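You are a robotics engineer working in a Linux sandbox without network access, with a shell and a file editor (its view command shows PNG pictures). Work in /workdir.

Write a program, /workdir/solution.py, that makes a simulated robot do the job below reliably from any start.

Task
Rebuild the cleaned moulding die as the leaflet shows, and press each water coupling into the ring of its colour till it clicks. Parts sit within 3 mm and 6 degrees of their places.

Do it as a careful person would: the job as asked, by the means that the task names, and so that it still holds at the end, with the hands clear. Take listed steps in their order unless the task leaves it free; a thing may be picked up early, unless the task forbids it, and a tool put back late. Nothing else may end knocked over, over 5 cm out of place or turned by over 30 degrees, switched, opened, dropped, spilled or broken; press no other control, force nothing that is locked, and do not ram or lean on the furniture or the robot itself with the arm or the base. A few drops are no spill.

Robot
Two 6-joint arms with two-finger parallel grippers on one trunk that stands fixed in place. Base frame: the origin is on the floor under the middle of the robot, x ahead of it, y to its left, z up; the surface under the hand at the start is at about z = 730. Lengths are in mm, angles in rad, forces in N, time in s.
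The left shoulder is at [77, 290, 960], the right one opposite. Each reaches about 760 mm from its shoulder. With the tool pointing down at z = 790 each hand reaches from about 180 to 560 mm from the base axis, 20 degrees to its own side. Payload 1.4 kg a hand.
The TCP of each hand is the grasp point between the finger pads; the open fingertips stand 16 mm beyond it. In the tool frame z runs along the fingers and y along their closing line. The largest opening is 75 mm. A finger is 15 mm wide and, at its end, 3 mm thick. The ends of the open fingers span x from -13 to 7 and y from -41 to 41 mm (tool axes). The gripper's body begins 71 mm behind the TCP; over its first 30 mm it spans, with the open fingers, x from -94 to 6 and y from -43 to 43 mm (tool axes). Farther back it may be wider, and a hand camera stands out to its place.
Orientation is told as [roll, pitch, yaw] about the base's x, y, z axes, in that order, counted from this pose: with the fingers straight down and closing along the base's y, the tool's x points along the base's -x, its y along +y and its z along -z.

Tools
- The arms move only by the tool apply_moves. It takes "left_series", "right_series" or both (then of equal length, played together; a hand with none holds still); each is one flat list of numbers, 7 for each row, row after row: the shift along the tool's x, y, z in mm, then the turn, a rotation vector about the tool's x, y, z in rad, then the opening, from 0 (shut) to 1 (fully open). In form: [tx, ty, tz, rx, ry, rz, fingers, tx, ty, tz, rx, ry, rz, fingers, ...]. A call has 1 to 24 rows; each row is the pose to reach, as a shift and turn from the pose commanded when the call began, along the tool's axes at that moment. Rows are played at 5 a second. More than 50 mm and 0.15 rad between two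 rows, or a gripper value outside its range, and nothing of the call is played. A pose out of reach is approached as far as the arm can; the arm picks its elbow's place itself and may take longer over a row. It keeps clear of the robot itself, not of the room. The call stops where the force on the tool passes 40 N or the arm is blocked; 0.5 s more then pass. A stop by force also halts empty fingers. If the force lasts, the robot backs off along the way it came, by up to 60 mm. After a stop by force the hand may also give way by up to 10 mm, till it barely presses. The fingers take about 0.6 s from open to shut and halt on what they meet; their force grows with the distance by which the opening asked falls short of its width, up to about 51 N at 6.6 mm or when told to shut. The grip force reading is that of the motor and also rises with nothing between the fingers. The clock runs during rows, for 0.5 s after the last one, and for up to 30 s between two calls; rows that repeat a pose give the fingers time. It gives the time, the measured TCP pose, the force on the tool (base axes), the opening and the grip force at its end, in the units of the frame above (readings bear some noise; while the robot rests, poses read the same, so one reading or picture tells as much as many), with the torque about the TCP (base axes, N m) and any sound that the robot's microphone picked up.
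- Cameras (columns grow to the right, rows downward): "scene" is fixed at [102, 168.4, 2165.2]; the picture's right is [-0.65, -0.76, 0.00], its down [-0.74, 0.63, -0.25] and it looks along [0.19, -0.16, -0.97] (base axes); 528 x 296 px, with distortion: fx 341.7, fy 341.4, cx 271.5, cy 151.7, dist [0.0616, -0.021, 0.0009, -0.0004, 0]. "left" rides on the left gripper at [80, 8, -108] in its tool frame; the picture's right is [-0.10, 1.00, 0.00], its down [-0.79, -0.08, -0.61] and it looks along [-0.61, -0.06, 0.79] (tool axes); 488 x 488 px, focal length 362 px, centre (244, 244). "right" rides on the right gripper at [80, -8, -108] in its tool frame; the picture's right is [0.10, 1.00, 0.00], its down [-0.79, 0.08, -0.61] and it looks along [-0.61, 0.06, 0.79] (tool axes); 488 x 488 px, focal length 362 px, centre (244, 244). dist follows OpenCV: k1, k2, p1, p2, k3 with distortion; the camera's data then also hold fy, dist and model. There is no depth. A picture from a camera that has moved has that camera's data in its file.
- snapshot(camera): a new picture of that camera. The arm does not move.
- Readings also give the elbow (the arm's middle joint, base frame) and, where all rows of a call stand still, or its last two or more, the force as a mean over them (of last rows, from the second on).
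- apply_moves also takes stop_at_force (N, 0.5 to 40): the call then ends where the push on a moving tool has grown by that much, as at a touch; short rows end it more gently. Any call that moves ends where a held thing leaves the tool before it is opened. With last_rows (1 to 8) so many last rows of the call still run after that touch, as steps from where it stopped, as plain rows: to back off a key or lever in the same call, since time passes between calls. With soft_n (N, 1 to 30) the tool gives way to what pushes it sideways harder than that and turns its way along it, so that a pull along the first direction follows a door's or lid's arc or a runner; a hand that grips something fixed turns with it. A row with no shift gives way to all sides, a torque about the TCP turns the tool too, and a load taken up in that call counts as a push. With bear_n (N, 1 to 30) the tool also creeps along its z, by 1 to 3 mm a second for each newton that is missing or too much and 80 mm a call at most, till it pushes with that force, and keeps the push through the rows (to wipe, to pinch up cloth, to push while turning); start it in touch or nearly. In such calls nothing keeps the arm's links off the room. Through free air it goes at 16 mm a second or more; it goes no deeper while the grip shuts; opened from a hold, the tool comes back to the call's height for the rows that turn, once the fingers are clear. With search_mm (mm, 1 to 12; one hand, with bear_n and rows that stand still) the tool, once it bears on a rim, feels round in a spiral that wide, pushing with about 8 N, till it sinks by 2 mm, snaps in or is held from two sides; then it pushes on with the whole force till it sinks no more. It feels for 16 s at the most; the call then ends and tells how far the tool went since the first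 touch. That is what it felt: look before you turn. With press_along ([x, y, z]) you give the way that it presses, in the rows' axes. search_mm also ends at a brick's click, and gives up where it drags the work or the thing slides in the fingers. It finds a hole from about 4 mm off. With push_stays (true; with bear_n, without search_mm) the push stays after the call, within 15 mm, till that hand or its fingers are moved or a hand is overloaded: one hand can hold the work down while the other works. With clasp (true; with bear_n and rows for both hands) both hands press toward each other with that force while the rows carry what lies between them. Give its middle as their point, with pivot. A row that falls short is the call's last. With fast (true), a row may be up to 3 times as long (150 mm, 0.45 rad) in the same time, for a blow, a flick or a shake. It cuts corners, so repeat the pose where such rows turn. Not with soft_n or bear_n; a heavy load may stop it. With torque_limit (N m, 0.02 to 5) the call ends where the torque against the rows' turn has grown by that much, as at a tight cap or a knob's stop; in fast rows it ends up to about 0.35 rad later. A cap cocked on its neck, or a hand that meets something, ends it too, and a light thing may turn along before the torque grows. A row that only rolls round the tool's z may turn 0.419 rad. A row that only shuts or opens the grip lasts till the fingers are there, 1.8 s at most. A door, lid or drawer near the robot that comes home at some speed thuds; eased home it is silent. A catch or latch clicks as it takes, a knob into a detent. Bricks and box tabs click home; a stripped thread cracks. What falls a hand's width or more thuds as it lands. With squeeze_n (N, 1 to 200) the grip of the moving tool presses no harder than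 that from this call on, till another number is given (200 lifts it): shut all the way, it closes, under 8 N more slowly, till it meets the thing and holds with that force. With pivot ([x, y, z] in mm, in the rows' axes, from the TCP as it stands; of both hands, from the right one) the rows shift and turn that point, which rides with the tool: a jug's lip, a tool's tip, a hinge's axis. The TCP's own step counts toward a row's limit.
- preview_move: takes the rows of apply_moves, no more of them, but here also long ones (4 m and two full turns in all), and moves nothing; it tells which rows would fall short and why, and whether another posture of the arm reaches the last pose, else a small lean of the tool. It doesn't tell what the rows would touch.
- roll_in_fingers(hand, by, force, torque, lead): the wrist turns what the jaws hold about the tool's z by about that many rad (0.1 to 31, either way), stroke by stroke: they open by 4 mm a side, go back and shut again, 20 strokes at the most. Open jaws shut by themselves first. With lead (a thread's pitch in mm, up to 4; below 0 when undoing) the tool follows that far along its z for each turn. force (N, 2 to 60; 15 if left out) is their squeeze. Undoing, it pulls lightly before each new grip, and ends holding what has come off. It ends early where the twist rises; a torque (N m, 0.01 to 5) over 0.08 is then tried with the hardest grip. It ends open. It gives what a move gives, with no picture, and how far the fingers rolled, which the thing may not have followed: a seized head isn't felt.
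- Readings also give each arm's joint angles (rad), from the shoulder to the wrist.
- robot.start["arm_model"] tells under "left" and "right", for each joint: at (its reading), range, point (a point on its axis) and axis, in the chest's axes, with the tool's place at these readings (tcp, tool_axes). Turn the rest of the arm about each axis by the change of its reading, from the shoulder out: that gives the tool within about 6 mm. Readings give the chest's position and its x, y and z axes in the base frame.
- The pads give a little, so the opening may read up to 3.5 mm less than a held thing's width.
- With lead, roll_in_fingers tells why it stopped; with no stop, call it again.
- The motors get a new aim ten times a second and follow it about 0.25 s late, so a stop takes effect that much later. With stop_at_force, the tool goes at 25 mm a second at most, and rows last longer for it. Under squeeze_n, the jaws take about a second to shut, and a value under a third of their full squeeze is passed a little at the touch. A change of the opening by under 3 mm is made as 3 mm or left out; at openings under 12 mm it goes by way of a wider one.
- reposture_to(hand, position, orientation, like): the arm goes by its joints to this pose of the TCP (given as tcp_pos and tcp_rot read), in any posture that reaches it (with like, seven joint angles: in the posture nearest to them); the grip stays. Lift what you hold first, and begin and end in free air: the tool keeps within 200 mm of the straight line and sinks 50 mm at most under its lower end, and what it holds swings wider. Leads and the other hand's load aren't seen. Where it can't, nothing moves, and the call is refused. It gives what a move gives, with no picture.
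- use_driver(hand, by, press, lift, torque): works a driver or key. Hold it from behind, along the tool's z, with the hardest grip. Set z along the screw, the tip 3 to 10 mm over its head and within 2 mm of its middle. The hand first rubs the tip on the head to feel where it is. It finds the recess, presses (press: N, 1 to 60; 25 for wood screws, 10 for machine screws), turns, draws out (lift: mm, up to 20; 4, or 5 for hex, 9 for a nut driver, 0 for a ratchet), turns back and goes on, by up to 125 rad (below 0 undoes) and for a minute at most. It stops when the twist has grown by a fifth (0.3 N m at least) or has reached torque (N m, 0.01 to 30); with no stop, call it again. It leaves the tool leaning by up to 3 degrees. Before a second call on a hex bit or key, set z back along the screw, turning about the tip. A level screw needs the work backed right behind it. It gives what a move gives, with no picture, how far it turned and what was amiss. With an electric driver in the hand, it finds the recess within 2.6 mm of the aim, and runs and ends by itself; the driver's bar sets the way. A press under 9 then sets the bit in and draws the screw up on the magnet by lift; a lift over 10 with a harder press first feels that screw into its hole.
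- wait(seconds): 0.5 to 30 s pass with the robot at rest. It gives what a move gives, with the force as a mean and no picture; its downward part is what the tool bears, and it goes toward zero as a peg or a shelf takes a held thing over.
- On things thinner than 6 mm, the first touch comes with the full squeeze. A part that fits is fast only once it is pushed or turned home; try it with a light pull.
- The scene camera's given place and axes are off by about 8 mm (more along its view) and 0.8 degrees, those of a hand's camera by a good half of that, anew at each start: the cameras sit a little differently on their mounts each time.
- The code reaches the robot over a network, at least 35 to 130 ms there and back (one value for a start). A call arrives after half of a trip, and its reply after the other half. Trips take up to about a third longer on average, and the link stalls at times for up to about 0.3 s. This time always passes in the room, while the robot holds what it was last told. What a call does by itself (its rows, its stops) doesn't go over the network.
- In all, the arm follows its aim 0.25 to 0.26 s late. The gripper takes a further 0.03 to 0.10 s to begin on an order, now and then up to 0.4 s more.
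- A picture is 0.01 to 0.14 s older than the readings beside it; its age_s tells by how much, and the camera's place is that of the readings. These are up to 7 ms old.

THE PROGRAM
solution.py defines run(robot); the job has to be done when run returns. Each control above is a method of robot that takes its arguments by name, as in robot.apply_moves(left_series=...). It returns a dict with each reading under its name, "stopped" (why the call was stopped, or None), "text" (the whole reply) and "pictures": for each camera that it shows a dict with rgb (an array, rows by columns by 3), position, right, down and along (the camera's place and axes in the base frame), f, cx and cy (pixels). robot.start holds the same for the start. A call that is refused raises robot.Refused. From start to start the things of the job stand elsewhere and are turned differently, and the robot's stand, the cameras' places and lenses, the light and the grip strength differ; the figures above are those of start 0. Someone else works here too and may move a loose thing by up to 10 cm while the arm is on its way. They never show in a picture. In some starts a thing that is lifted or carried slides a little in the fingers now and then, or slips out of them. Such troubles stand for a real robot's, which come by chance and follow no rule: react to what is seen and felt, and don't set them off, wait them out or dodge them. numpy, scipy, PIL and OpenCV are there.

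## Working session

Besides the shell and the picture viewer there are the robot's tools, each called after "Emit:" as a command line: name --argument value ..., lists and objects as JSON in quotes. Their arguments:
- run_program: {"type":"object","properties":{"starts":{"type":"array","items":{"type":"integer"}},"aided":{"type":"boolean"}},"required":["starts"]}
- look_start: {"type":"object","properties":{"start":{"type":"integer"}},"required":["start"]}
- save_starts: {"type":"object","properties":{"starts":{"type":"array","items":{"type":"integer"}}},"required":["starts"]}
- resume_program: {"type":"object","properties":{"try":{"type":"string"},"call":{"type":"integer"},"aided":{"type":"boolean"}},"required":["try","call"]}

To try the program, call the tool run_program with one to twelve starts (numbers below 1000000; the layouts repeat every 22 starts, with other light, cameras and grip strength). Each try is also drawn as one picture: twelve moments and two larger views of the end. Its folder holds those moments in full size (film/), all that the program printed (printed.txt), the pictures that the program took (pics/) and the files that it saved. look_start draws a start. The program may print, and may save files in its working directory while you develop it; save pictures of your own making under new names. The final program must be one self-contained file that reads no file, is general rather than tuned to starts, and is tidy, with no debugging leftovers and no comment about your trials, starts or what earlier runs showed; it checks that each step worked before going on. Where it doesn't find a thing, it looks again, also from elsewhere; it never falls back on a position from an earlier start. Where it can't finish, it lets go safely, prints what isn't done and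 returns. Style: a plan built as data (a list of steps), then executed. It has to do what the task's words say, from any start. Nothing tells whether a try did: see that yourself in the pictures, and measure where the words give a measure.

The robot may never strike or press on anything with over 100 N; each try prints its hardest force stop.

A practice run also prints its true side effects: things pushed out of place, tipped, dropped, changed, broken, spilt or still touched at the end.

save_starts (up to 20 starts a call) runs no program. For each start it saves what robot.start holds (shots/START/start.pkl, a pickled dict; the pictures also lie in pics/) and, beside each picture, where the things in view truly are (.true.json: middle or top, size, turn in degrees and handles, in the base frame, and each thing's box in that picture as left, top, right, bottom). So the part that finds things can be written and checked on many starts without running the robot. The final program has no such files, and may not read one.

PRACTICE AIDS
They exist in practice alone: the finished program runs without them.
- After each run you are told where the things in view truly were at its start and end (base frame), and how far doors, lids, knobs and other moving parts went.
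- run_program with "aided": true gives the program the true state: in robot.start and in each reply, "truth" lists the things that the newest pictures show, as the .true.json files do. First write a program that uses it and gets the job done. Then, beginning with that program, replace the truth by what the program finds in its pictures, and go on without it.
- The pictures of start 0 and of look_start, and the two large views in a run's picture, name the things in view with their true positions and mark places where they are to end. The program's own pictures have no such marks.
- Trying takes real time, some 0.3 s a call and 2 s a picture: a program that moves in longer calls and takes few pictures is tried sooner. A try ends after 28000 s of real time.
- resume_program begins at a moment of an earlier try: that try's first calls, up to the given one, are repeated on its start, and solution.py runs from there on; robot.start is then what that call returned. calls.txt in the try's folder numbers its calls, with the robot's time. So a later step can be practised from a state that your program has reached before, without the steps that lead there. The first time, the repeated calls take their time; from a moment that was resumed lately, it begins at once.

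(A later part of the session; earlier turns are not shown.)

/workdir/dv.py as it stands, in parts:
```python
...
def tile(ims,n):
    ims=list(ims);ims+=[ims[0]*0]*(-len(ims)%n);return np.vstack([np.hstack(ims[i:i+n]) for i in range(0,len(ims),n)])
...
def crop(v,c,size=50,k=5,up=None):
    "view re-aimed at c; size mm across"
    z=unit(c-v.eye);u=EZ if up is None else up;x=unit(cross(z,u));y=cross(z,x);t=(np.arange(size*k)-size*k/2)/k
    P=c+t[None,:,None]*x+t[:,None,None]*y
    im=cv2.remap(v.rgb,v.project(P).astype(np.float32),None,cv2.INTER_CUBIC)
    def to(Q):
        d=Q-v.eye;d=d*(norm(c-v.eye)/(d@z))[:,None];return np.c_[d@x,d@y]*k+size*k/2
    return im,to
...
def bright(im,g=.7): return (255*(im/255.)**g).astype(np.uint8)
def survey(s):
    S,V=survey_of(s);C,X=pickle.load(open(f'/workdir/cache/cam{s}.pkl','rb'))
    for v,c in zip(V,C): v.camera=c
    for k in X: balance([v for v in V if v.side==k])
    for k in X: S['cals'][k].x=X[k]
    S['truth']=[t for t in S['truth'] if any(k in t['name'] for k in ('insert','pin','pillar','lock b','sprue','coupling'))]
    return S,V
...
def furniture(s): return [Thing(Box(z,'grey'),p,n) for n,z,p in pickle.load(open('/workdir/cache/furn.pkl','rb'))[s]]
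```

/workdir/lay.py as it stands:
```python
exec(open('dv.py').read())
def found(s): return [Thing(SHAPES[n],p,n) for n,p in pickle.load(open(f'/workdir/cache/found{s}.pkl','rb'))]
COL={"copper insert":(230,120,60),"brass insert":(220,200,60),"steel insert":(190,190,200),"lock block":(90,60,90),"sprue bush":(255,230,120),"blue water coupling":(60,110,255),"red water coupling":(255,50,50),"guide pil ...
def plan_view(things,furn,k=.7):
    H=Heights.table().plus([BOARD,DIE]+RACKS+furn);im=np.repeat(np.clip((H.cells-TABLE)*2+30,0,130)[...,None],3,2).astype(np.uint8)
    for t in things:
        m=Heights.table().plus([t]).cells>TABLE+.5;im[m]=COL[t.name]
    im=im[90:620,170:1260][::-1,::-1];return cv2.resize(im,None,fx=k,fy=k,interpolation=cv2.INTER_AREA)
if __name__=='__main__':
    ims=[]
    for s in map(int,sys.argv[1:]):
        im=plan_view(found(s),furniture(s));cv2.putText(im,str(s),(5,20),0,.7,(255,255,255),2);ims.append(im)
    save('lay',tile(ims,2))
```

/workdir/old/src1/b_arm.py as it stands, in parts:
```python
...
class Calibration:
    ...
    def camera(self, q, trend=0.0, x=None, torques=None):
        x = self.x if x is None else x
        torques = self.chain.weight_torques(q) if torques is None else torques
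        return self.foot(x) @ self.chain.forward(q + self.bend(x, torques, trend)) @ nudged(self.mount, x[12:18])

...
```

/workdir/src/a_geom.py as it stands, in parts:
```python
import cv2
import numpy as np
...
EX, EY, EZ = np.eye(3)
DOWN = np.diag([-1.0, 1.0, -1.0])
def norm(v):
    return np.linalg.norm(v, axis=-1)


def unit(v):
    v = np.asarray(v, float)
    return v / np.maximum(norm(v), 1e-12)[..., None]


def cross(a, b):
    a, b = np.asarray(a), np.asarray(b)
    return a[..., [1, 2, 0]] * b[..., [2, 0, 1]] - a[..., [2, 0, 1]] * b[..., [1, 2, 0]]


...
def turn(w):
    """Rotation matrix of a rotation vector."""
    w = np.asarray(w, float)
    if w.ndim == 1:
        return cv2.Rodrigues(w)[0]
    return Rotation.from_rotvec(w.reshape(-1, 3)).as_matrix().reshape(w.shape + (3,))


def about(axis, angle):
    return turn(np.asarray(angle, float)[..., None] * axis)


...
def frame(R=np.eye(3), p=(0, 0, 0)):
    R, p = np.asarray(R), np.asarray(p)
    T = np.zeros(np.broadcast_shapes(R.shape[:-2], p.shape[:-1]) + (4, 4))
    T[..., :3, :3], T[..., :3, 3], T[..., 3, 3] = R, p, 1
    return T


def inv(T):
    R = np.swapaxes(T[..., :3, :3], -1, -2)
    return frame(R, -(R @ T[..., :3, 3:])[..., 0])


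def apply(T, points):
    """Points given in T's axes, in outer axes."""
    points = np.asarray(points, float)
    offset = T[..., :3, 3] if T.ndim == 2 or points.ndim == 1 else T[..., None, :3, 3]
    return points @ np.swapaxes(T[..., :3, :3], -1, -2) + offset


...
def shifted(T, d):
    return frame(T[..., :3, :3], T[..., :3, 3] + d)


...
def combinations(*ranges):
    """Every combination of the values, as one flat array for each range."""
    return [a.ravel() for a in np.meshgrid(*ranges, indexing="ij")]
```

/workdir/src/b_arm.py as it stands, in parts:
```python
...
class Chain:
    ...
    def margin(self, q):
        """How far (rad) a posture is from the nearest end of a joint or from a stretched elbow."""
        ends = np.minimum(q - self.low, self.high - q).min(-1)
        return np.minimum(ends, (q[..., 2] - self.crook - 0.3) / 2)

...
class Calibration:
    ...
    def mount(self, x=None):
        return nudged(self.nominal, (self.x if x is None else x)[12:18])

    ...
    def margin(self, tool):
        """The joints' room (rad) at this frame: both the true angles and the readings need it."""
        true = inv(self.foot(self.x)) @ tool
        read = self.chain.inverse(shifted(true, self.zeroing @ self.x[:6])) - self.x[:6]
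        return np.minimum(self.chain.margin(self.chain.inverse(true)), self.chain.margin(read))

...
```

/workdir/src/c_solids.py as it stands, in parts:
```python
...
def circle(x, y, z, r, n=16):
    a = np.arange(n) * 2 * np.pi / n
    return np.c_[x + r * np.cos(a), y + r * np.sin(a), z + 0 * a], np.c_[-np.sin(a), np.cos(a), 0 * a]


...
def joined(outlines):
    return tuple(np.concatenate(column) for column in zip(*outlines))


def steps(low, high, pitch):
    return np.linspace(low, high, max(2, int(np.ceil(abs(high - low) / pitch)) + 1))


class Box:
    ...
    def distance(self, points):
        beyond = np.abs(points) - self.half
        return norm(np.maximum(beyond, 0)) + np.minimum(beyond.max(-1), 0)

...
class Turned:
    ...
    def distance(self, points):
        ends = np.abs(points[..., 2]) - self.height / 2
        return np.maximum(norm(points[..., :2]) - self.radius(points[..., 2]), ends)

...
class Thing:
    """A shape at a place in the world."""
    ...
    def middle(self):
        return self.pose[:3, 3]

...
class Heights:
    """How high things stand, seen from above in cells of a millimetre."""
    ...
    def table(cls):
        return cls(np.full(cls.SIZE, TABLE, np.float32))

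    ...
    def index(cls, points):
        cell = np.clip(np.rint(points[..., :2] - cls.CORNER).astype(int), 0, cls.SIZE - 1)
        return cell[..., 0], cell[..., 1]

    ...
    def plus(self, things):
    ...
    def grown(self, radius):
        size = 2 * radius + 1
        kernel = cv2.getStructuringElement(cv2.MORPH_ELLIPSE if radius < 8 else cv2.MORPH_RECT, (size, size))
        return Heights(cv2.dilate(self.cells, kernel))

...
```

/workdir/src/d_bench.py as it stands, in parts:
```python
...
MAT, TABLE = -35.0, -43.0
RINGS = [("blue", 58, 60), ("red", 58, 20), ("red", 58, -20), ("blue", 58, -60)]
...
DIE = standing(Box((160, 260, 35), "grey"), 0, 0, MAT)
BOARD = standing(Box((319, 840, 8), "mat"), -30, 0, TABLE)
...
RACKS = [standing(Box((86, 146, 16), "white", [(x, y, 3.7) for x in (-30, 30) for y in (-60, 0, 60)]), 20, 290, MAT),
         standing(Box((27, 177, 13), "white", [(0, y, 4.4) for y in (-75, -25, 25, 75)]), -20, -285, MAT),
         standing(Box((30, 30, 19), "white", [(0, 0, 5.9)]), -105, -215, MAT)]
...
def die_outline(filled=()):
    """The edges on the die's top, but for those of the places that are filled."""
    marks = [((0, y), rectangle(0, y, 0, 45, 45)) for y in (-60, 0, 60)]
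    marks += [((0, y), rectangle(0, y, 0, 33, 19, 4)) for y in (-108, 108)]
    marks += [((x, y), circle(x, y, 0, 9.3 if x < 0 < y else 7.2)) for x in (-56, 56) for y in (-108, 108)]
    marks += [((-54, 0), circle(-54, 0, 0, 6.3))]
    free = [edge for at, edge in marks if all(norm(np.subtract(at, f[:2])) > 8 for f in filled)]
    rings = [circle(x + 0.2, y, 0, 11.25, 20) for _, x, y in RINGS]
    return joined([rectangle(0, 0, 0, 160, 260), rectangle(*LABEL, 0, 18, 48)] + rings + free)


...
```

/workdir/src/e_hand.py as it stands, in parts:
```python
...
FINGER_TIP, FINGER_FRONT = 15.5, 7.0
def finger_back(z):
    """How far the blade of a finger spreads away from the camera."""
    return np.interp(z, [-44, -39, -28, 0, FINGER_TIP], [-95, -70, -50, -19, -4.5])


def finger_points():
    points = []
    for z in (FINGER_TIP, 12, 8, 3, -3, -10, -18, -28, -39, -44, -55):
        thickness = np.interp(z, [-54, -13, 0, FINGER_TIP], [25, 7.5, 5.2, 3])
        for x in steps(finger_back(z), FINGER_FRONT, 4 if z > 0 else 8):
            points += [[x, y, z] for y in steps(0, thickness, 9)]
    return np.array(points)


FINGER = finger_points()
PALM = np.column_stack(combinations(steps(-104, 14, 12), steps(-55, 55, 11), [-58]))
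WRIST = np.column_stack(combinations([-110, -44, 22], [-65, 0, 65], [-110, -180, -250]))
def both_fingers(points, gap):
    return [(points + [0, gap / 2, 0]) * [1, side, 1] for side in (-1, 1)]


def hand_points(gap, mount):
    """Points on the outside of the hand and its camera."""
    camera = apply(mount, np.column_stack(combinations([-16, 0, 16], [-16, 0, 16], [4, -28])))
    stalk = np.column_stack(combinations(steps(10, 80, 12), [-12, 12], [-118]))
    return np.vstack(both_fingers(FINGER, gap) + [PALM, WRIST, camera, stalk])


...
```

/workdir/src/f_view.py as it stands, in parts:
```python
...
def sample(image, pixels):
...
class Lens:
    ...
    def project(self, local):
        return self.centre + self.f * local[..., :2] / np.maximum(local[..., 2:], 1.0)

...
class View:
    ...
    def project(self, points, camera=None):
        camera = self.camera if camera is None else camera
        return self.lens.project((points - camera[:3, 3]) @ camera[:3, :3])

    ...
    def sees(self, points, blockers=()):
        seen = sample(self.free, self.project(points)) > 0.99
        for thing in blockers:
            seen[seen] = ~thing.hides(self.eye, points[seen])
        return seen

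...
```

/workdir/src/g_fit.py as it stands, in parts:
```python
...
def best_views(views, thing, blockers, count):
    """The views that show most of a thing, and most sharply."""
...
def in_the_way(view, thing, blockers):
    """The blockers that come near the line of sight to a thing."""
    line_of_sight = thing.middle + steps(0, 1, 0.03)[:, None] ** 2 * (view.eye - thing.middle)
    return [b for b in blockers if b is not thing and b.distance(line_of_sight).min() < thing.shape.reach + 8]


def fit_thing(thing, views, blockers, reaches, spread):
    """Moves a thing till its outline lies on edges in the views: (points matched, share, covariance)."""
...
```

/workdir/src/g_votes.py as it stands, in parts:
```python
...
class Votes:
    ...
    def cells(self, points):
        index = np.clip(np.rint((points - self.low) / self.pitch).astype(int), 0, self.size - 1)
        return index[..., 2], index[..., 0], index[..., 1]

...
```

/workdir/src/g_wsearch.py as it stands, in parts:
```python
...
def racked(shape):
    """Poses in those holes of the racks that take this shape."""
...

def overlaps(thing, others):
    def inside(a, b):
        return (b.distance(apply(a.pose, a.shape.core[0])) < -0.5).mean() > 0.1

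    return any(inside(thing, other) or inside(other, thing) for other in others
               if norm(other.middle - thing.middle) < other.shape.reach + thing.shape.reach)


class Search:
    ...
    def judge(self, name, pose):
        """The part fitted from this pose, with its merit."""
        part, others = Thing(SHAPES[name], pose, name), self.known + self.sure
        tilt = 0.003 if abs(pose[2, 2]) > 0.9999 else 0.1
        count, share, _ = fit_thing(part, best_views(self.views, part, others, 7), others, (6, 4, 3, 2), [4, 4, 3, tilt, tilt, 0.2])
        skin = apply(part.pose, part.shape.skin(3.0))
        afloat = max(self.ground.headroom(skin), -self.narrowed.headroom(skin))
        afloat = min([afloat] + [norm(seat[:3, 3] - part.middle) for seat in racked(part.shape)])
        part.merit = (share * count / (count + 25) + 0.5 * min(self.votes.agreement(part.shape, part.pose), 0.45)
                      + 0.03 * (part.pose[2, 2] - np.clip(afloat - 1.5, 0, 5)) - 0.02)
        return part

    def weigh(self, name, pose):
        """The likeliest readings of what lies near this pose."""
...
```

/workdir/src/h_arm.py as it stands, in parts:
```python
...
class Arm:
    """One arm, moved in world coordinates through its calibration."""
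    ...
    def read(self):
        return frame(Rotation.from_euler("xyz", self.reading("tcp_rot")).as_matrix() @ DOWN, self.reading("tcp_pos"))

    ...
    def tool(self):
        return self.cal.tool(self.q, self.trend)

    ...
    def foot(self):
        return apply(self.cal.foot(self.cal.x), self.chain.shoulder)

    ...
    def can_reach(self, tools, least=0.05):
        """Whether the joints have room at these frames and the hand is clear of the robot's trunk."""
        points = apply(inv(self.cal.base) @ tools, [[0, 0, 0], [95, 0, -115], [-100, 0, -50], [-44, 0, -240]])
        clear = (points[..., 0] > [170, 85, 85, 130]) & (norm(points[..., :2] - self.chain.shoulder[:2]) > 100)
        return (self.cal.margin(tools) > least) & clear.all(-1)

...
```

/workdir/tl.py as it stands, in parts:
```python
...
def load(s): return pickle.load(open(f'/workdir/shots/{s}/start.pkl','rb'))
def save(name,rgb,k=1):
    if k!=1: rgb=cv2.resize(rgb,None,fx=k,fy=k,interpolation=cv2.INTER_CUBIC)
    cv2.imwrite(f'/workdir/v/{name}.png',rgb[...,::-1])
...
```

```bash
cd /workdir; ls runs/00[89]*/; grep -a '^left' runs/008_start1/log.txt | cut -c1-130; python3 -c "
import pickle;s=pickle.load(open('shots/0/start.pkl','rb'));print(s.keys());print(s['text'][:1500])"
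```

```text
runs/008_start1/:
calls.txt
film
film.png
log.txt
pics
printed.txt
solution.py

runs/009_start0/:
calls.txt
film
film.png
pics
printed.txt
solution.py
survey.pkl
left ramp 0 [ -2.3 -19.2  28.2 -10.   -1.6   3.7] 4.7
left ramp 3 [ -0.1 -12.1  21.   -4.9   0.3   4.9] 5.5
left ramp 6 [ -1.5 -12.4  22.1  -5.6   0.5   6.5] 6.3
left ramp 9 [ 1.9 -5.4 17.7  3.8  1.9  6.9] 7.1
left ramp 12 [ 7.1  3.8 11.2 15.6  9.3  8.2] 7.8
left ramp 15 [11.9  4.2 12.  14.6 12.8 15. ] 8.6
left ramp 18 [13.5  7.4 10.7 19.8 13.5 16.6] 9.3
left ramp 21 [18.9 10.3 14.6 22.5 20.2 21. ] 10.1
left ramp 24 [19.5 10.6 23.1 20.6 19.8 21.7] 10.8
left ramp 21 [18.  18.1 12.3 30.9 19.3 19.2] 11.7
left ramp 18 [16.8 21.2  2.1 30.9 19.7 19.9] 12.5
left ramp 15 [16.8 22.9 -1.5 27.5 14.7 13. ] 13.3
left ramp 12 [15.9 20.9  0.8 23.2 14.8 12. ] 14.1
left ramp 9 [12.8 16.6 10.5  7.6 11.3 10.9] 14.8
left ramp 6 [12.6 17.4  2.2 11.  11.4  8.6] 15.6
left ramp 3 [ 6.2 15.1 -3.3  9.4  2.5  4.3] 16.3
left ramp 0 [  4.2  17.1 -11.9   9.1   4.6   2.2] 17.1
left ramp -3 [  1.8  19.7 -16.5  12.    3.5   1.9] 17.8
left ramp -6 [ -3.8  17.4 -17.4   3.9  -2.3  -1.8] 18.6
left ramp -9 [ -6.5  10.5 -18.5  -4.3  -7.1  -5.5] 19.3
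left ramp -12 [ -7.8  10.7 -25.8  -2.1  -6.9  -4.9] 20.1
left ramp -15 [-12.4   7.8 -26.9  -3.4 -14.   -7.5] 20.9
left ramp -18 [-12.2   6.3 -32.3  -6.4 -13.6 -14.2] 21.6
left ramp -21 [-16.6  -3.1 -25.8 -14.6 -19.6 -16.6] 22.4
left ramp -24 [-17.1  -3.7 -29.7 -14.1 -18.7 -18.1] 23.1
left ramp -21 [-17.   -3.5 -30.  -16.9 -19.6 -18.1] 23.9
left ramp -18 [-16.1  -8.5 -19.1 -20.9 -18.4 -16.2] 24.6
left ramp -15 [-15.9 -14.7  -0.3 -27.4 -18.5 -16. ] 25.4
left ramp -12 [-12.  -15.    4.8 -25.1 -11.7 -16. ] 26.1
left ramp -9 [-11.8 -12.7  10.6 -18.3 -12.5 -10.8] 26.9
left ramp -6 [ -9.9 -10.9  -3.2  -3.2  -7.6 -10.9] 27.6
left ramp -3 [-7.7 -9.2 -4.7  0.8 -5.3 -7.7] 28.4
left ramp 0 [ -4.4 -10.8   2.9  -4.2  -3.2  -6.4] 29.1
left dither [-2.1  9.8 16.8 -8.5 -3.2 -2. ] [ 0.4  1.7  2.8 -1.4 -1.9 -1.9] [-0.6 -0.3 -1.5]
left dither [  2.9   1.6 -25.8   2.1   1.    3.5] [-0.3  8.5 -4.1  3.4 -2.9  1.3] [-0.7 -0.2 -2.6]
left dither [-0.6  7.  10.8 -7.1 -2.4  2.7] [ 0.4 -2.8  9.  -7.5 -0.3 -0.3] [-0.3 -0.2 -1.1]
left dither [ 4.  -8.9  3.8  1.6  5.2 -3.6] [ -0.5  12.4 -10.8   8.7  -1.7   1. ] [-0.4 -0.  -2.9]
left dither [-10.2  12.7 -14.9   1.1   1.1  -4.5] [ 0.9  1.  -1.3  3.6  2.   6.6] [-0.8 -0.  -0. ]
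left dither [ -2.1   4.7 -12.8   2.7   3.7   3.7] [-0.8  6.2 -4.2  4.4 -0.2 -1.9] [-0.2  0.5 -1.7]
left dither [  2.   -3.5 -18.4   8.9  -3.2  -0.4] [ 1.5 -1.8  4.  -3.1 -0.4  4.1] [-0.7 -0.8 -0.2]
left dither [ -5.1  28.5 -13.4   5.9   7.5  -2.9] [ 1.7  7.4 -2.8  2.1  1.5 -0.1] [-0.6 -0.4 -2.5]
left down 0 [ 1.7  5.8 -7.3  6.3  1.5 -0.5] [-0.5 -0.4 -0.7]
left down 1 [  0.8   7.5 -14.6  12.    1.4   0.2] [-0.1 -0.3  0.4]
left down 2 [ 1.3  8.2 -9.2  8.   1.3  0.3] [-0.6 -0.3 -1.2]
left down 3 [ 1.7  7.3 -2.3  3.1  1.1  0.3] [-1.  -0.2 -2.5]
left down 4 [  1.7   9.1 -11.   10.1   1.   -0.1] [-0.8 -0.3 -1.1]
left down 5 [ 0.9  8.2 -4.6  6.8  0.7 -1.2] [-1.1  0.3 -2.2]
left down 6 [ 1.8  8.1 -8.   7.3  0.8 -0.7] [-0.8 -0.4 -1.5]
left down 7 [  1.    9.8 -14.9  12.7   0.8   0.2] [-0.4 -0.3 -0.5]
left down 8 [ 2.1  8.5 -9.4  6.6  0.9  0.9] [-0.5 -0.9 -1.3]
left down 9 [  1.7   8.5 -14.1   9.3   0.9   0.1] [-0.  -1.  -0.2]
left down 10 [  1.9   8.2 -10.8   8.5   0.6  -0.1] [-0.5 -0.7 -0.8]
left down 11 [  1.7  10.8 -20.3  17.5   0.4  -0.6] [-0.5 -0.6  0.5]
left down 12 [ 2.6  8.4 -8.   7.8  0.4 -0.2] [-1.2 -0.7 -1.5]
left down 13 [  1.6  10.  -15.3  13.5   0.2  -1.5] [-0.7 -0.5 -0.5]
dict_keys(['stopped', 'text', 'time', 'left_tcp_pos', 'left_tcp_rot', 'left_wrist_force', 'left_ft_torque', 'left_finger_gap', 'left_grip_force', 'left_joint angles', 'left_elbow', 'right_tcp_pos', 'right_tcp_rot', 'right_wrist_force', 'right_ft_torque', 'right_finger_gap', 'right_grip_force', 'right_joint angles', 'right_elbow', 'chest position', 'chest axes', 'pictures', 'arm_model'])
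time: 0.0
left_tcp_pos: [307.9, 124.8, 966.6]
left_tcp_rot: [-0.011, 0.0, -0.002]
left_wrist_force: [-0.4, 0.2, -0.3]
left_ft_torque: [0.03, 0.02, 0.01]
left_finger_gap: 75.0
left_grip_force: 0.1
left_joint angles: [0.536, 0.257, 0.0, 1.587, 1.292, 1.562, 0.534]
left_elbow: [135.0, 255.8, 1215.2]
right_tcp_pos: [246.6, -479.4, 965.7]
right_tcp_rot: [-0.005, 0.005, 0.005]
right_wrist_force: [0.5, -0.7, 0.6]
right_ft_torque: [-0.02, -0.01, -0.01]
right_finger_gap: 75.0
right_grip_force: 0.2
right_joint angles: [-0.658, 0.079, 0.0, 1.801, 1.262, 1.578, -0.663]
right_elbow: [92.0, -325.0, 1222.9]
chest position: [-0.2, -0.1, 960.0]
chest axes: [[1.0, 0.0004, 0.0], [-0.0004, 1.0, 0.0], [0.0, 0.0, 1.0]]
```

```bash
cd /workdir; cat > t3.py <<'E'
exec(open('lay.py').read().split("if __name__")[0])
def brassness(view,px):
    t=np.log(sample(view.smooth,px)*view.lens.gain+8);return np.clip((t[...,1]-t[...,2]-.25)/.3,0,1)
def knob_score(part,views,others):
    out=[]
    for v in views:
        side=unit(cross(part.pose[:3,2],v.eye-part.middle));blk=in_the_way(v,part,others);r=[]
        for sg in (1,-1):
            a,b=combinations(np.arange(7.0,9.1,.5),[-5.3,-4.9,4.9,5.3])
            P=part.middle+(1+sg*(8+a))[:,None]*part.pose[:3,2]+b[:,None]*side
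            ok=v.sees(P,blk+[Thing(part.shape,part.pose@frame(p=[0,0,0]))][:0]);r.append(brassness(v,v.project(P))[ok].mean() if ok.mean()>.7 else np.nan)
        if abs(part.pose[:3,2]@unit(v.eye-part.middle))<.75: out.append(r[0]-r[1])
    return np.array(out)
ims=[]
for s in map(int,sys.argv[1:]):
    S,V=survey(s);F=found(s);K=[DIE]+RACKS+furniture(s);o=[]
    for p in F:
        if 'coupling' in p.name:
            W=best_views(V,p,K+F,7);k=knob_score(p,W,K+[f for f in F if f is not p]);m=np.nanmean(k) if np.isfinite(k).any() else np.nan;o.append(f'{p.pose[2,2]:.1f}:{m:+.2f}({np.isfinite(k).sum()})')
            if not m>.12:
                W=sorted(W,key=lambda v:abs(p.pose[:3,2]@unit(v.eye-p.middle)))[:2]
                for v in W:
                    im=bright(crop(v,p.middle,50,3,p.pose[:3,2])[0]);cv2.putText(im,f'{s} {m:.2f}',(2,12),0,.45,(255,255,0));ims.append(im)
    print(s,*o,flush=True)
save('o',tile(ims,10))
E
ulimit -v 2500000; export OMP_NUM_THREADS=1; timeout 500 python3 t3.py $(seq 0 19) 2>&1 | grep -v Warn
```

```text
0 0.0:-0.20(5) -0.0:+0.21(6) 0.1:+0.20(6) -0.1:-0.18(5)
1 -0.0:+0.21(5) 0.0:+0.40(3) 0.0:+0.09(4) -0.0:+0.12(7)
2 0.0:+0.14(5) 0.0:+0.86(6) 0.0:+0.17(6) -0.0:+0.02(3)
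3 -0.0:+0.21(5) -0.1:+0.06(3) -0.0:-0.22(2) 1.0:+nan(0)
4 -0.0:-0.02(5) -0.0:+0.13(6) 0.0:+0.30(7) -1.0:+nan(0)
5 -0.0:+0.60(3) 0.0:+0.41(4) 0.0:+0.05(5) -0.2:+0.73(2)
6 0.0:+0.17(5) 0.0:+0.16(7) -0.0:+0.21(5) -0.1:+0.03(5)
7 0.0:+0.20(5) 0.0:-0.57(7) -0.0:-0.14(2) -0.1:+nan(0)
8 0.0:+0.20(7) 0.0:+0.18(3) 0.0:+0.16(5) 0.0:+0.18(3)
9 -0.0:+0.10(7) -0.0:+0.30(6) -0.0:+0.33(4) 0.0:+0.16(2)
10 -0.0:+0.18(2) 0.4:-0.28(3) 0.0:+0.29(1) 0.2:+0.28(4)
11 0.0:+0.01(6) 0.0:+0.43(6) -0.0:+0.12(2) -0.0:+0.24(5)
12 -0.1:-0.21(4) 0.0:+0.12(3) -0.0:+0.78(2) -0.0:+0.01(7)
13 0.0:+0.46(5) 0.0:-0.01(6) -0.0:+0.20(3) -0.0:+0.75(1)
14 -0.0:-0.04(7) -0.0:+0.05(5) -0.0:+0.18(6) -0.0:+0.12(5)
15 0.0:+0.13(5) -0.0:+0.15(5) -1.0:+nan(0) -0.0:+0.11(3)
16 -0.0:+0.05(4) 0.0:+0.15(5) -0.0:+0.05(3) -0.0:-0.40(1)
17 -0.0:+0.26(7) -0.0:+0.11(5) 0.0:+0.09(5) 0.0:-0.08(4)
18 0.0:+0.13(7) 0.0:+0.09(5) 0.2:+0.11(3) -1.0:+nan(0)
19 0.0:+0.09(5) 1.0:+nan(0) 0.0:+0.11(7) -0.0:-0.00(4)
```

View /workdir/v/o.png

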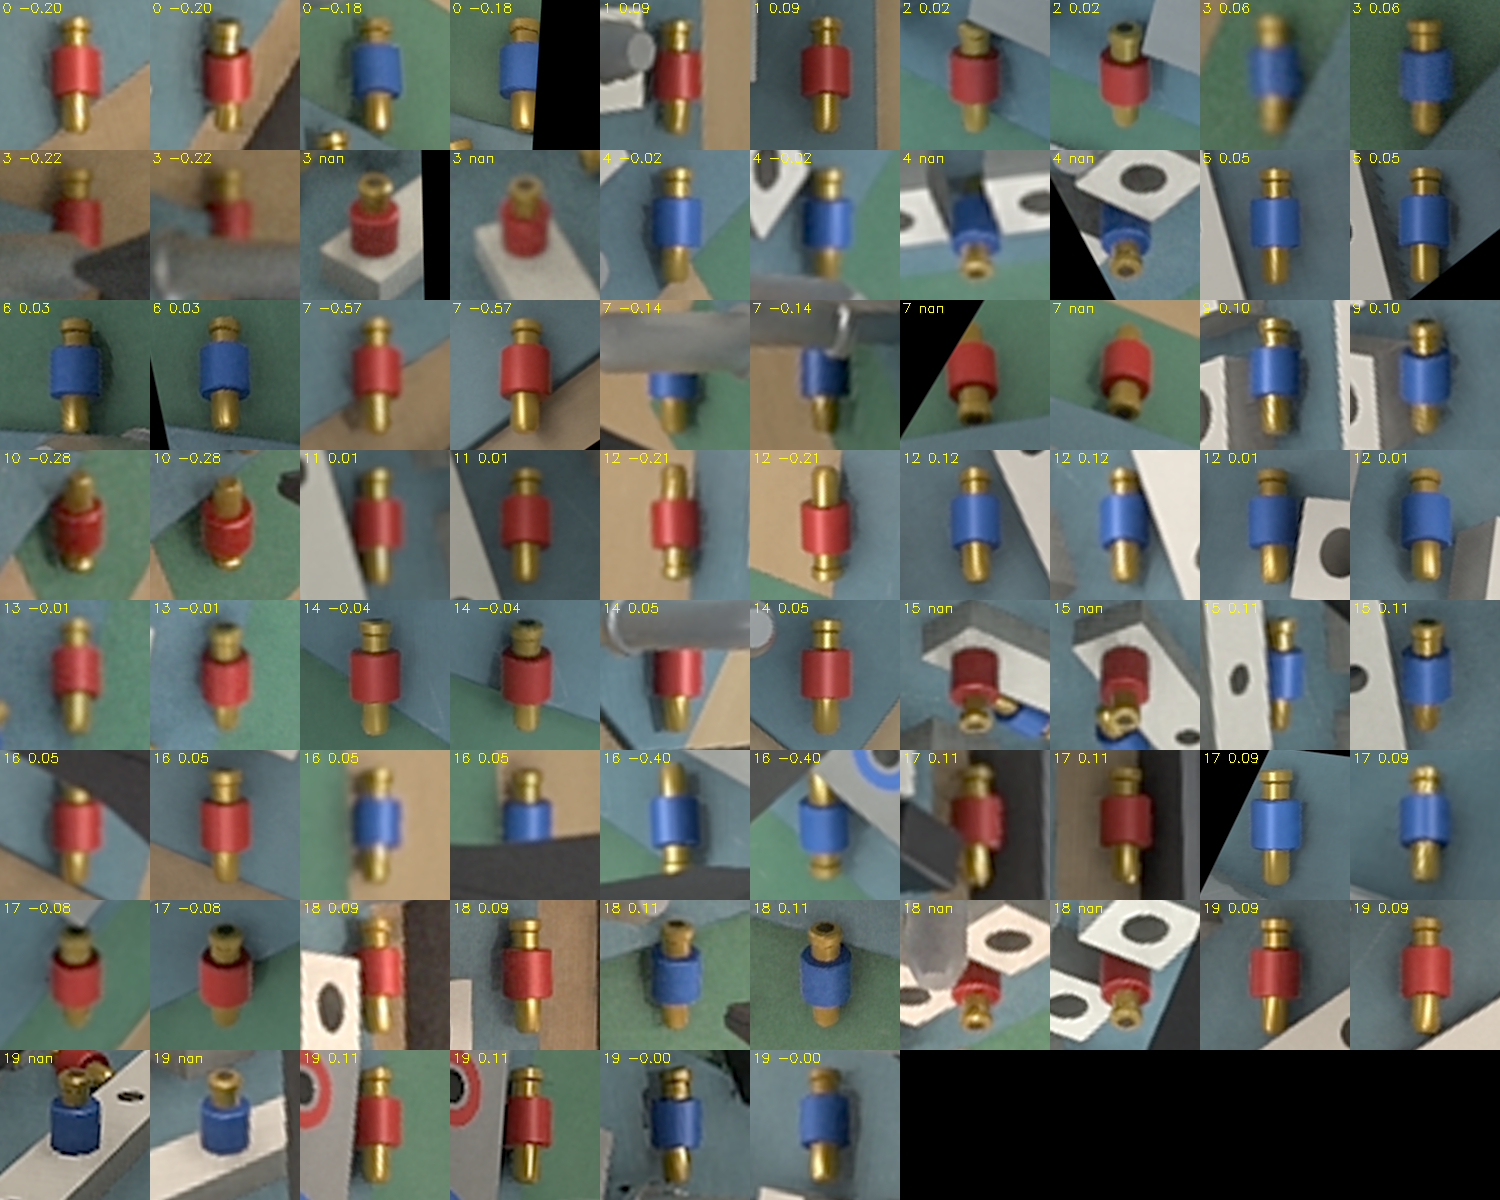

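```bash
cd /workdir; cat > t3.py <<'E'
exec(open('lay.py').read().split("if __name__")[0])
WRONG={(4,'blue',-1),(15,'red',-1),(18,'red',-1)}
def groove(part,views,others):
    out=[]
    for v in views:
        eye=apply(inv(part.pose),v.eye);blk=in_the_way(v,part,others);r=[]
        for sg in (1,-1):
            z,a=np.meshgrid(1+sg*steps(11.5,16.5,.5),np.arctan2(eye[1],eye[0])+steps(-.9,.9,.2),indexing='ij')
            P=apply(part.pose,np.stack([4.4*np.cos(a),4.4*np.sin(a),z],-1).reshape(-1,3))
            ok=v.sees(P,blk);t=sample(v.tones,v.project(P)).mean(-1).reshape(z.shape)
            d=t[:-4]-2*t[2:-2]+t[4:]
            r.append(np.abs(d.mean(1)).max() if ok.mean()>.9 else np.nan)
        c=abs(unit(eye)[2])
        if c<.7: out.append(r)
    return np.array(out).reshape(-1,2)
ims=[]
for s in map(int,sys.argv[1:]):
    S,V=survey(s);F=found(s);K=[DIE]+RACKS+furniture(s);o=[]
    for p in F:
        if 'coupling' in p.name:
            W=best_views(V,p,K+F,7);k=groove(p,W,K+[f for f in F if f is not p]);a,b=np.nanmean(k,0) if len(k) else (np.nan,)*2;o.append(f'{p.name[0]}{p.pose[2,2]:.1f}: {a:.1f}/{b:.1f}({np.isfinite(k).sum()})')
    print(s,*o,sep='   ',flush=True)
E
ulimit -v 2500000; export OMP_NUM_THREADS=1; timeout 500 python3 -W ignore t3.py $(seq 0 19) 2>&1 | grep -v Warn
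```

```text
0   r0.0: 5.2/0.8(9)   b-0.0: 7.0/1.2(12)   r0.1: 8.5/0.6(13)   b-0.1: 4.0/0.8(10)
1   b-0.0: 6.9/0.9(12)   b0.0: 6.9/0.8(11)   r0.0: 4.8/1.0(9)   r-0.0: 7.5/0.7(13)
2   b0.0: 5.1/0.6(11)   r0.0: 4.2/0.9(13)   b0.0: 4.5/0.9(12)   r-0.0: 3.3/0.7(4)
3   b-0.0: 5.6/0.9(10)   b-0.1: 6.4/0.9(4)   r-0.0: 3.2/0.5(5)   r1.0: 2.5/nan(3)
4   b-0.0: 3.2/1.2(12)   r-0.0: 5.2/0.8(13)   r0.0: 4.4/0.9(12)   b-1.0: nan/1.8(4)
5   r-0.0: 5.6/0.7(7)   r0.0: 5.8/0.6(8)   b0.0: 10.9/0.9(11)   b-0.2: 4.3/0.5(5)
6   r0.0: 5.6/1.2(10)   b0.0: 7.2/1.1(14)   r-0.0: 3.9/0.8(11)   b-0.1: 7.0/0.6(10)
7   b0.0: 4.5/0.9(14)   r0.0: 7.1/0.7(12)   b-0.0: 3.4/0.7(6)   r-0.1: nan/1.2(1)
8   r0.0: 4.7/0.6(12)   b0.0: 4.8/1.1(10)   b0.0: 4.6/1.4(10)   r0.0: 7.0/0.6(10)
9   b-0.0: 5.1/0.9(12)   b-0.0: 11.6/1.1(9)   r-0.0: 11.5/0.6(11)   r0.0: 7.7/0.7(8)
10   b-0.0: 3.3/1.0(13)   r0.4: 0.6/2.3(2)   b0.0: 6.8/1.6(8)   r0.2: 5.7/0.6(8)
11   r0.0: 3.9/0.6(14)   r0.0: 2.3/0.6(9)   b-0.0: 3.6/0.9(7)   b-0.0: 3.6/1.0(12)
12   r-0.1: 0.9/3.1(9)   b0.0: 4.2/0.9(10)   r-0.0: 17.8/0.6(5)   b-0.0: 7.7/0.8(12)
13   r0.0: 5.1/0.6(11)   r0.0: 4.0/1.0(6)   b-0.0: 6.7/0.8(9)   b-0.0: 5.6/0.8(6)
14   r-0.0: 4.5/0.8(12)   r-0.0: 7.6/0.6(11)   b-0.0: 6.1/1.2(13)   b-0.0: 11.7/0.8(8)
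15   b0.0: 5.0/1.1(11)   r-0.0: 4.9/0.6(10)   r-1.0: nan/1.7(4)   b-0.0: 4.7/1.0(10)
16   r-0.0: 4.3/0.6(9)   r0.0: 6.2/0.6(12)   b-0.0: 3.2/0.9(7)   b-0.0: 0.5/5.1(7)
17   b-0.0: 5.1/0.9(12)   r-0.0: 3.2/0.8(12)   b0.0: 15.0/0.6(13)   r0.0: 2.8/1.0(6)
18   b0.0: 7.5/0.6(14)   r0.0: 7.4/0.7(10)   b0.2: 2.5/1.4(4)   r-1.0: nan/1.4(4)
19   r0.0: 7.1/0.8(14)   b1.0: 4.2/nan(3)   r0.0: 8.9/0.8(14)   b-0.0: 4.6/0.6(9)
```

```bash
cd /workdir; python3 - <<'E'
import re
p='src/g_wsearch.py';s=open(p).read()
s=s.replace('''def overlaps(thing, others):''','''def knob_evidence(part, views, others):
    """From -1 to 1: how much more grooved a coupling looks at its upper end than at its lower one."""
    grooves = [[1.5], [1.5]]
    for view in views:
        eye, hiding = apply(inv(part.pose), view.eye), in_the_way(view, part, others)
        for end, found in zip((1, -1), grooves):
            z, angle = np.meshgrid(1 + end * steps(11.5, 16.5, 0.5), np.arctan2(eye[1], eye[0]) + steps(-0.9, 0.9, 0.2))
            points = apply(part.pose, np.stack([4.4 * np.cos(angle), 4.4 * np.sin(angle), z], -1).reshape(-1, 3))
            if -0.75 < end * unit(eye)[2] < 0.87 and view.sees(points, hiding).mean() > 0.9:
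                tone = sample(view.tones, view.project(points)).reshape(z.shape + (3,)).mean((0, 2))
                found.append(np.abs(tone[:-4] - 2 * tone[2:-2] + tone[4:]).max())
    return float(np.clip(np.log(np.mean(grooves[0]) / np.mean(grooves[1])), -1, 1))


def overlaps(thing, others):''')
s=s.replace('''        count, share, _ = fit_thing(part, best_views(self.views, part, others, 7), others, (6, 4, 3, 2), [4, 4, 3, tilt, tilt, 0.2])
''','''        views = best_views(self.views, part, others, 7)
        count, share, _ = fit_thing(part, views, others, (6, 4, 3, 2), [4, 4, 3, tilt, tilt, 0.2])
''')
s=s.replace('''- 0.02)
        return part
''','''- 0.02)
        if "coupling" in name:
            part.merit += 0.06 * (knob_evidence(part, views, others) - 0.6) - 0.1 * (part.pose[2, 2] < -0.8)
        return part
''')
open(p,'w').write(s)
p='src/e_hand.py';s=open(p).read()
s=s.replace('''    for z in (FINGER_TIP, 12, 8, 3, -3, -10, -18, -28, -39, -44, -55):''','''    for z in (FINGER_TIP, 10, 3, -6, -17, -28, -39, -44, -55):''')
s=s.replace('''steps(finger_back(z), FINGER_FRONT, 4 if z > 0 else 8):
            points += [[x, y, z] for y in steps(0, thickness, 9)]''','''steps(finger_back(z), FINGER_FRONT, np.interp(z, [-44, 3], [15, 6])):
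            points += [[x, y, z] for y in (0, thickness)]''')
s=s.replace("steps(-104, 14, 12), steps(-55, 55, 11)","steps(-104, 14, 15), steps(-55, 55, 14)")
s=s.replace('''def hand_points(gap, mount):
    """Points on the outside of the hand and its camera."""
''','''def body_points(mount):
    """Points on the outside of the gripper's body and its camera."""
''')
s=s.replace('''    return np.vstack(both_fingers(FINGER, gap) + [PALM, WRIST, camera, stalk])
''','''    return np.vstack([PALM, WRIST, camera, stalk])


def hand_points(gap, mount):
    return np.vstack(both_fingers(FINGER, gap) + [body_points(mount)])
''')
open(p,'w').write(s)
E
cat > src/j_grips.py <<'E'


# --------------------------------------------------------- choosing the grips
# Risks are rough numbers that add up; 1 is about as bad as two more moves of a part.

class Grips:
    """Ways to hold a part: its frames in tool axes, each with its width and its risk."""

    def __init__(self, poses, widths, risks):
        self.poses, self.widths, self.risks = np.asarray(poses), np.asarray(widths), np.asarray(risks)


def held_poses(shape):
    """Frames of a shape between the fingers."""
    swings = about(EY, np.arange(48) * np.pi / 24)
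    if isinstance(shape, Box):
        faces = np.concatenate([about(EZ, [0, np.pi / 2]), about(EX, [np.pi / 2, -np.pi / 2])])
        k, face, x, z = combinations(np.arange(48), np.arange(4), np.arange(-7, 10, 4), np.arange(6, 23, 2.5))
        return frame(swings[k] @ DOWN @ faces[face], np.c_[x, 0 * x, z])
    depths = np.array([11.5, 10, 8, 4.5])
    k, level, z = combinations(np.arange(-18, 19), steps(3 - shape.half[2], shape.half[2] - 2, 3.5), depths)
    sideways = frame(swings[k] @ DOWN, np.c_[0 * z + 0.5, 0 * z, z]) @ frame(p=-level[:, None] * EZ)
    endways = [frame(turn(side * EX * np.pi / 2), [0.5, 0, z]) for side in (-1, 1) for z in depths]
    return np.concatenate([sideways, endways])


@functools.cache
def grips_of(shape):
    """The grips in which the pads bear well on a shape."""
    skin, found = shape.skin(1.3 if isinstance(shape, Turned) else 2.5), []
    for pose in held_poses(shape):
        x, y, z = (points := apply(pose, skin)).T
        between = (x < FINGER_FRONT + 1.5) & (z < FINGER_TIP + 1.5) & (x > finger_back(z) - 1.5)
        width = 2 * np.abs(y[between]).max(initial=0)
        bite = np.min([6.7 - x, 14.1 - z, x + np.minimum(12 - z / 2, 9), z + 15], 0)
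        touched = (np.abs(y) > width / 2 - 0.3) & (bite > 0)
        if touched.sum() > 3 and width < 60 and z.min() > -45:
            span = norm(points[touched].std(0) * [1, 0, 1])
            offset = points[touched].mean(0) * [1, 0, 1] - pose[:3, 3]
            risk = (2.5 * np.exp(-min(bite[touched].max(), 5.5) / 1.3) + 1.5 * np.exp(-span / 1.3)
                    + 0.03 * norm(cross(offset, pose[:3, 2])) + 0.004 * norm(offset))
            if risk < 1:
                found.append((pose, width, risk))
    return Grips(*zip(*found))


def levelled(pose):
    """A round part's pose, spun so that its y axis is level."""
    axis = pose[:3, 2]
    side = unit(cross(EZ, axis) if abs(axis[2]) < 0.9999 else cross(axis, EX))
    return frame(np.c_[cross(side, axis), side, axis], pose[:3, 3])


class Place:
    """Where a part rests, depth mm deep in a hole, and the poses in which a hand may have it there.

    From a slack hole a part may be let go aslant: it rights itself.
    """

    def __init__(self, shape, pose, depth=0.0, risk=0.0, spins=48, slack=False):
        self.shape, self.pose, self.depth, self.slack = shape, pose, depth, slack
        origin, spins = (pose, 2) if isinstance(shape, Box) else (levelled(pose), spins)
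        spin, tilt = combinations(np.arange(spins) * 2 * np.pi / spins, [0, 0.13, 0.26] if slack else [0])
        mouth = frame(p=(depth - shape.half[2]) * EZ)
        aslant = shifted(mouth @ frame(about(EY, tilt)), shape.half[0] * tilt[:, None] * EZ) @ inv(mouth)
        self.poses, self.risks, self.exact = origin @ frame(about(EZ, spin)) @ aslant, risk + 1.2 * tilt, tilt == 0


class Room:
    """What a hand has to keep clear of: fixed things, and loose ones, which fall at a touch."""

    RADII = (0, 2, 4, 7, 11)
    WEIGHTS = np.array([0.1, 0.35, 0.12, 0.04, 0.0, 1.0, 1.3, 0.6, 0.2, 0.05])
    SOFTNESS = np.repeat([1.0, 2.5], 5)

    def __init__(self, fixed, loose):
        self.heights = fixed.plus(loose)
        maps = fixed, Heights(np.full_like(fixed.cells, 3 * TABLE)).plus(loose)
        self.cells = np.stack([heights.grown(r).cells for heights in maps for r in self.RADII], -1)

    def headroom(self, points):
        return (points[..., 2:] - self.cells[Heights.index(points)]).min(-2)

    def risk(self, headroom):
        risk = np.exp(-np.maximum(headroom, 0) / self.SOFTNESS) @ self.WEIGHTS
        return np.where(headroom[..., [0, 5]].min(-1) < 0, np.inf, risk)


def way_out(tools):
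    """The direction nearest to straight up in which the open fingers slide off a part."""
    closing = tools[..., :3, 1]
    return unit(EZ - closing * closing[..., 2:])


def rate(arm, poses, grips, room, plays):
    """For each pose of a part and each grip: the risk of having the hand there, and the best play of the fingers."""
    risks, best_play = np.full((2, len(poses), len(grips.poses)), np.inf)
    down, roll = -poses[:, 2, :3] @ grips.poses[:, 2, :3].T, poses[:, 2, :3] @ grips.poses[:, 1, :3].T
    back = poses[:, 2, :3] @ grips.poses[:, 0, :3].T
    pairs, body = np.argwhere((down > 0.36) & (np.abs(roll) < 0.45) & (back < 0.65)), body_points(arm.cal.mount())
    outwards = np.vstack([0 * FINGER + side * EY / 2 for side in (-1, 1)])
    for chunk in np.array_split(pairs, len(pairs) // 4000 + 1):
        tools = poses[chunk[:, 0]] @ inv(grips.poses[chunk[:, 1]])
        keep = room.heights.headroom(apply(tools, np.vstack([FINGER[0], body[::11]]) * [1, 0.5, 1])) > -25
        keep[keep] = arm.can_reach(tools[keep], 0.03)
        keep[keep] = arm.can_reach(shifted(tools[keep], 45 * EZ), 0.02)
        keep[keep] = room.heights.headroom(apply(tools[keep], body[::3])) > 4
        (i, k), tools = chunk[keep].T, tools[keep]

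        def fingers(play):
            return apply(tools, np.vstack(both_fingers(FINGER, 0)) + outwards * (grips.widths[k] + 2 * play)[:, None, None])

        shut = np.minimum(room.headroom(apply(tools, body)) - 4, room.headroom(fingers(0)))
        options = [room.risk(np.minimum(shut, room.headroom(fingers(play)))) + 2 * np.exp(-play / 1.6) for play in plays]
        posture = 0.6 * np.exp((0.03 - arm.cal.margin(tools)) / 0.06) + 0.3 * np.arccos(down[i, k].clip(0, 1)) ** 2
        risks[i, k] = np.min(options, 0) + posture + 2 * roll[i, k] ** 2
        best_play[i, k] = np.array(plays)[np.argmin(options, 0)]
    return risks, best_play


def resting_turns(shape):
    """The ways in which a shape may be laid down between two grips."""
    if isinstance(shape, Turned):
        return turn(EY * np.pi / 2)[None]
    return np.concatenate([about(EX, np.arange(3) * np.pi / 2), turn(EY * np.pi / 2)[None]])


def stages(shape, fixed, things):
    """Free places where a part can wait: on the mat before the die, or in a hole."""
    x, y, heading, k = combinations([-165, -125], np.arange(-150, 151, 60), np.arange(24) * np.pi / 12,
                                    np.arange(len(resting_turns(shape))))
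    poses = frame(about(EZ, heading) @ resting_turns(shape)[k], np.c_[x, y, 0 * x])
    poses = shifted(poses, (MAT - apply(poses, shape.corners)[..., 2].min(1))[:, None] * EZ)
    places = [Place(shape, pose, risk=0.1, spins=2) for pose in poses]
    if isinstance(shape, Turned):
        stem = shape.z[shape.r.argmax()] + shape.half[2]
        places += [Place(shape, pose, min(stem, 12), 0.3, 24) for pose in racked(shape)]
        places += [Place(shape, frame(p=[x, y, shape.half[2] - stem]), stem, 0.1, 24, slack=True)
                   for x, y, r in PILLAR_HOLES if shape.r[1] + 1.5 < r < shape.r.max() - 1]
    return [place for place in places if all(thing.distance(place.pose[:3, 3]) > shape.half[0] + 22 for thing in things)]


class Move:
    """One carry of a part: by which arm, in which grip, from which frame of the tool and to which place."""

    def __init__(self, arm, held, width, play, tool, place, risk):
        self.arm, self.held, self.width, self.play = arm, held, width, play
        self.tool, self.place, self.risk = tool, place, risk


CARRY = 0.5


def first_move(arms, part, goals, between, room):
    """The first of the least risky series of carries that brings a part to one of the goals, or None."""
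    grips, start, places = grips_of(part.shape), Place(part.shape, part.pose), goals + between
    poses, extra, exact = joined([(place.poses, place.risks, place.exact) for place in places])
    firsts = np.cumsum([0] + [len(place.poses) for place in places[:-1]])
    picks = [rate(arm, start.poses, grips, room, (3, 5.5, 9)) for arm in arms]
    takes, puts = [], []
    for arm in arms:
        risks = rate(arm, poses, grips, room, (5,))[0]
        takes.append(np.minimum.reduceat(np.where(exact[:, None], risks, np.inf), firsts) + grips.risks + CARRY)
        puts.append(np.minimum.reduceat(risks + extra[:, None], firsts))
    takes, puts = np.array(takes), np.array(puts)
    rest = np.r_[np.zeros(len(goals)), np.full(len(between), np.inf)]
    for _ in range(3):
        rest = np.minimum(rest, (takes + (puts + rest[:, None]).min(1, keepdims=True)).min((0, 2)))
    onward = puts + rest[:, None]
    total = np.array([risks for risks, _ in picks]) + (onward.min(1) + grips.risks + CARRY)[:, None]
    a, i, k = np.unravel_index(total.argmin(), total.shape)
    if np.isinf(total[a, i, k]):
        return None
    return Move(arms[a], grips.poses[k], grips.widths[k], picks[a][1][i, k], start.poses[i] @ inv(grips.poses[k]),
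                places[onward[a, :, k].argmin()], total[a, i, k])
E
sed -i 's/^import cv2/import functools\n\nimport cv2/' src/a_geom.py
python3 - <<'E'
p='/workdir/src/d_bench.py';s=open(p).read()
s=s.replace('''LABEL =''','''PILLAR_HOLES = [(x, y, 9.3 if x < 0 < y else 7.2) for x in (56, -56) for y in (108, -108)]
LABEL =''')
s=s.replace("circle(x, y, 0, 9.3 if x < 0 < y else 7.2)) for x in (-56, 56) for y in (-108, 108)]","circle(x, y, 0, r)) for x, y, r in PILLAR_HOLES]")
open(p,'w').write(s)
E
cat > t4.py <<'E'
exec(open('lay.py').read().split("if __name__")[0])
def mkarms(s):
    S,V=survey(s);R=type('R',(),{'start':S['start']})();arms=[]
    for side in ('left','right'):
        a=Arm(R,side,S['cals'][side].base);a.cal=S['cals'][side];arms.append(a)
    return arms
SEATS=[("copper insert",0,60,0,15),("steel insert",0,0,0,15),("brass insert",0,-60,0,15)]+[("short core pin",-12,y,16.5,15) for y in (60,0,-60)]+[("tall core pin",12,y,23.5,15) for y in (60,0,-60)]+[("lock block",0,y,0,15) for y in (108,-108)]+[("sprue bush",-54,0,-2.5,18)]+[(c+" water coupling",x,y,7,12) for c,x,y in RINGS]+[(("thick " if r>8 else "")+"guide pillar",x,y,16,20) for x,y,r in PILLAR_HOLES]
def desc(m):
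    z=m.tool[:3,2];return f"{m.arm.side[0]} r{m.risk:.2f} lean{np.arcsin(-m.tool[2,0]):+.2f} roll{m.tool[2,1]:+.2f} w{m.width:.0f}+{m.play:.0f} ->{m.place.pose[:3,3].round(0).astype(int).tolist()}{'^' if m.place.pose[2,2]>.9 else '_'}"
if __name__=='__main__':
  for s in map(int,sys.argv[1:]):
    arms=mkarms(s);F=found(s);fixed=Heights.table().plus([BOARD,DIE]+RACKS+furniture(s));done=[];print('==',s,arms[1].foot.round())
    for name,x,y,z,d in SEATS:
        t=time.time();goal=Place(SHAPES[name],frame(p=[x,y,z]),d);best=None
        for p in [f for f in F if f.name==name]:
            others=[f for f in F if f is not p];room=Room(fixed.plus(done),others);m=first_move(arms,p,[goal],[],room)
            if m is None or m.risk>1.6: m=first_move(arms,p,[goal],stages(p.shape,fixed,others+done),room)
            if m and (best is None or m.risk<best[0].risk): best=m,p,room,others
        if best is None:
            p=[f for f in F if f.name==name][0];print(name,'NONE',p.middle.round(),p.pose[2,2].round(2));F.remove(p);done.append(Thing(p.shape,goal.pose,name));continue
        m,p,room,others=best;o=[desc(m)];p0=p.middle.round()
        while m.place is not goal and len(o)<5:
            p.pose=m.place.pose;m=first_move(arms,p,[goal],stages(p.shape,fixed,others+done),room);o.append(desc(m))
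        p.pose=goal.pose;F.remove(p);done.append(p)
        if best[0].risk>1.3 or len(sys.argv)<3: print(name[:12],p0,' | '.join(o),f'{time.time()-t:.1f}s',flush=True)
E
ulimit -v 2500000; export OMP_NUM_THREADS=1; timeout 550 python3 t4.py 0
```

```text
== 0 [-379. -269.  186.]
copper inser [-100.  210.  -20.] l r0.74 lean+0.13 roll+0.00 w44+9 ->[0, 60, 0]^ 1.0s
steel insert [-41. 411. -20.] l r0.79 lean+0.13 roll+0.00 w44+9 ->[0, 0, 0]^ 1.0s
brass insert [113. 297. -20.] l r0.88 lean+0.39 roll+0.00 w44+9 ->[0, -60, 0]^ 1.0s
short core p [-199.  163.  -26.] l r0.82 lean-0.00 roll+0.00 w12+9 ->[-12, 60, 16]^ 7.7s
short core p [ 18. 156. -18.] l r0.83 lean-0.00 roll+0.00 w12+9 ->[-12, 0, 16]^ 4.5s
short core p [ 21. 402. -18.] l r0.95 lean+0.39 roll+0.00 w12+9 ->[-12, -60, 16]^ 2.2s
tall core pi [ 58. 392. -11.] l r0.71 lean+0.00 roll+0.00 w12+9 ->[12, 60, 24]^ 9.0s
tall core pi [ 95. 206. -11.] l r0.76 lean+0.26 roll+0.00 w12+9 ->[12, 0, 24]^ 5.5s
tall core pi [ 94. 238. -11.] l r0.82 lean+0.39 roll+0.00 w12+9 ->[12, -60, 24]^ 2.6s
lock block [-105. -350.  -20.] r r0.86 lean+0.39 roll+0.00 w32+9 ->[0, 108, 0]^ 1.1s
lock block [-105. -290.  -20.] r r0.75 lean+0.13 roll+0.00 w32+9 ->[0, -108, 0]^ 0.3s
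sprue bush [-105. -215.  -18.] r r0.91 lean+0.00 roll-0.00 w28+9 ->[-54, 0, -2]^ 2.5s
blue water c [ 148. -249.  -34.] r r2.55 lean+0.30 roll+0.00 w17+6 ->[-165, 150, -27]_ | l r1.24 lean-0.52 roll+0.00 w17+9 ->[58, 60, 7]^ 55.5s
red water co [  25. -405.  -26.] r r2.19 lean+0.11 roll+0.00 w17+9 ->[-125, 30, -27]_ | l r1.23 lean-0.65 roll+0.00 w17+9 ->[58, 20, 7]^ 55.0s
red water co [ 104. -245.  -26.] r r2.43 lean+0.31 roll+0.00 w17+9 ->[-125, 90, -27]_ | r r1.36 lean-0.65 roll+0.00 w17+9 ->[58, -20, 7]^ 35.4s
blue water c [  35. -221.  -26.] r r3.22 lean+0.00 roll+0.13 w8+3 ->[-125, -150, -27]_ | r r1.23 lean-0.65 roll+0.00 w17+9 ->[58, -60, 7]^ 36.3s
guide pillar [ 122. -399.    1.] r r0.85 lean+0.52 roll-0.00 w16+9 ->[56, 108, 16]^ 6.6s
guide pillar [ 118. -115.    1.] r r0.73 lean-0.00 roll-0.00 w16+9 ->[56, -108, 16]^ 3.8s
thick guide  [  79. -159.    1.] r r0.68 lean-0.00 roll+0.00 w20+9 ->[-56, 108, 16]^ 3.9s
guide pillar [ 148. -197.   -7.] r r0.73 lean-0.26 roll+0.00 w16+9 ->[-56, -108, 16]^ 2.3s
```

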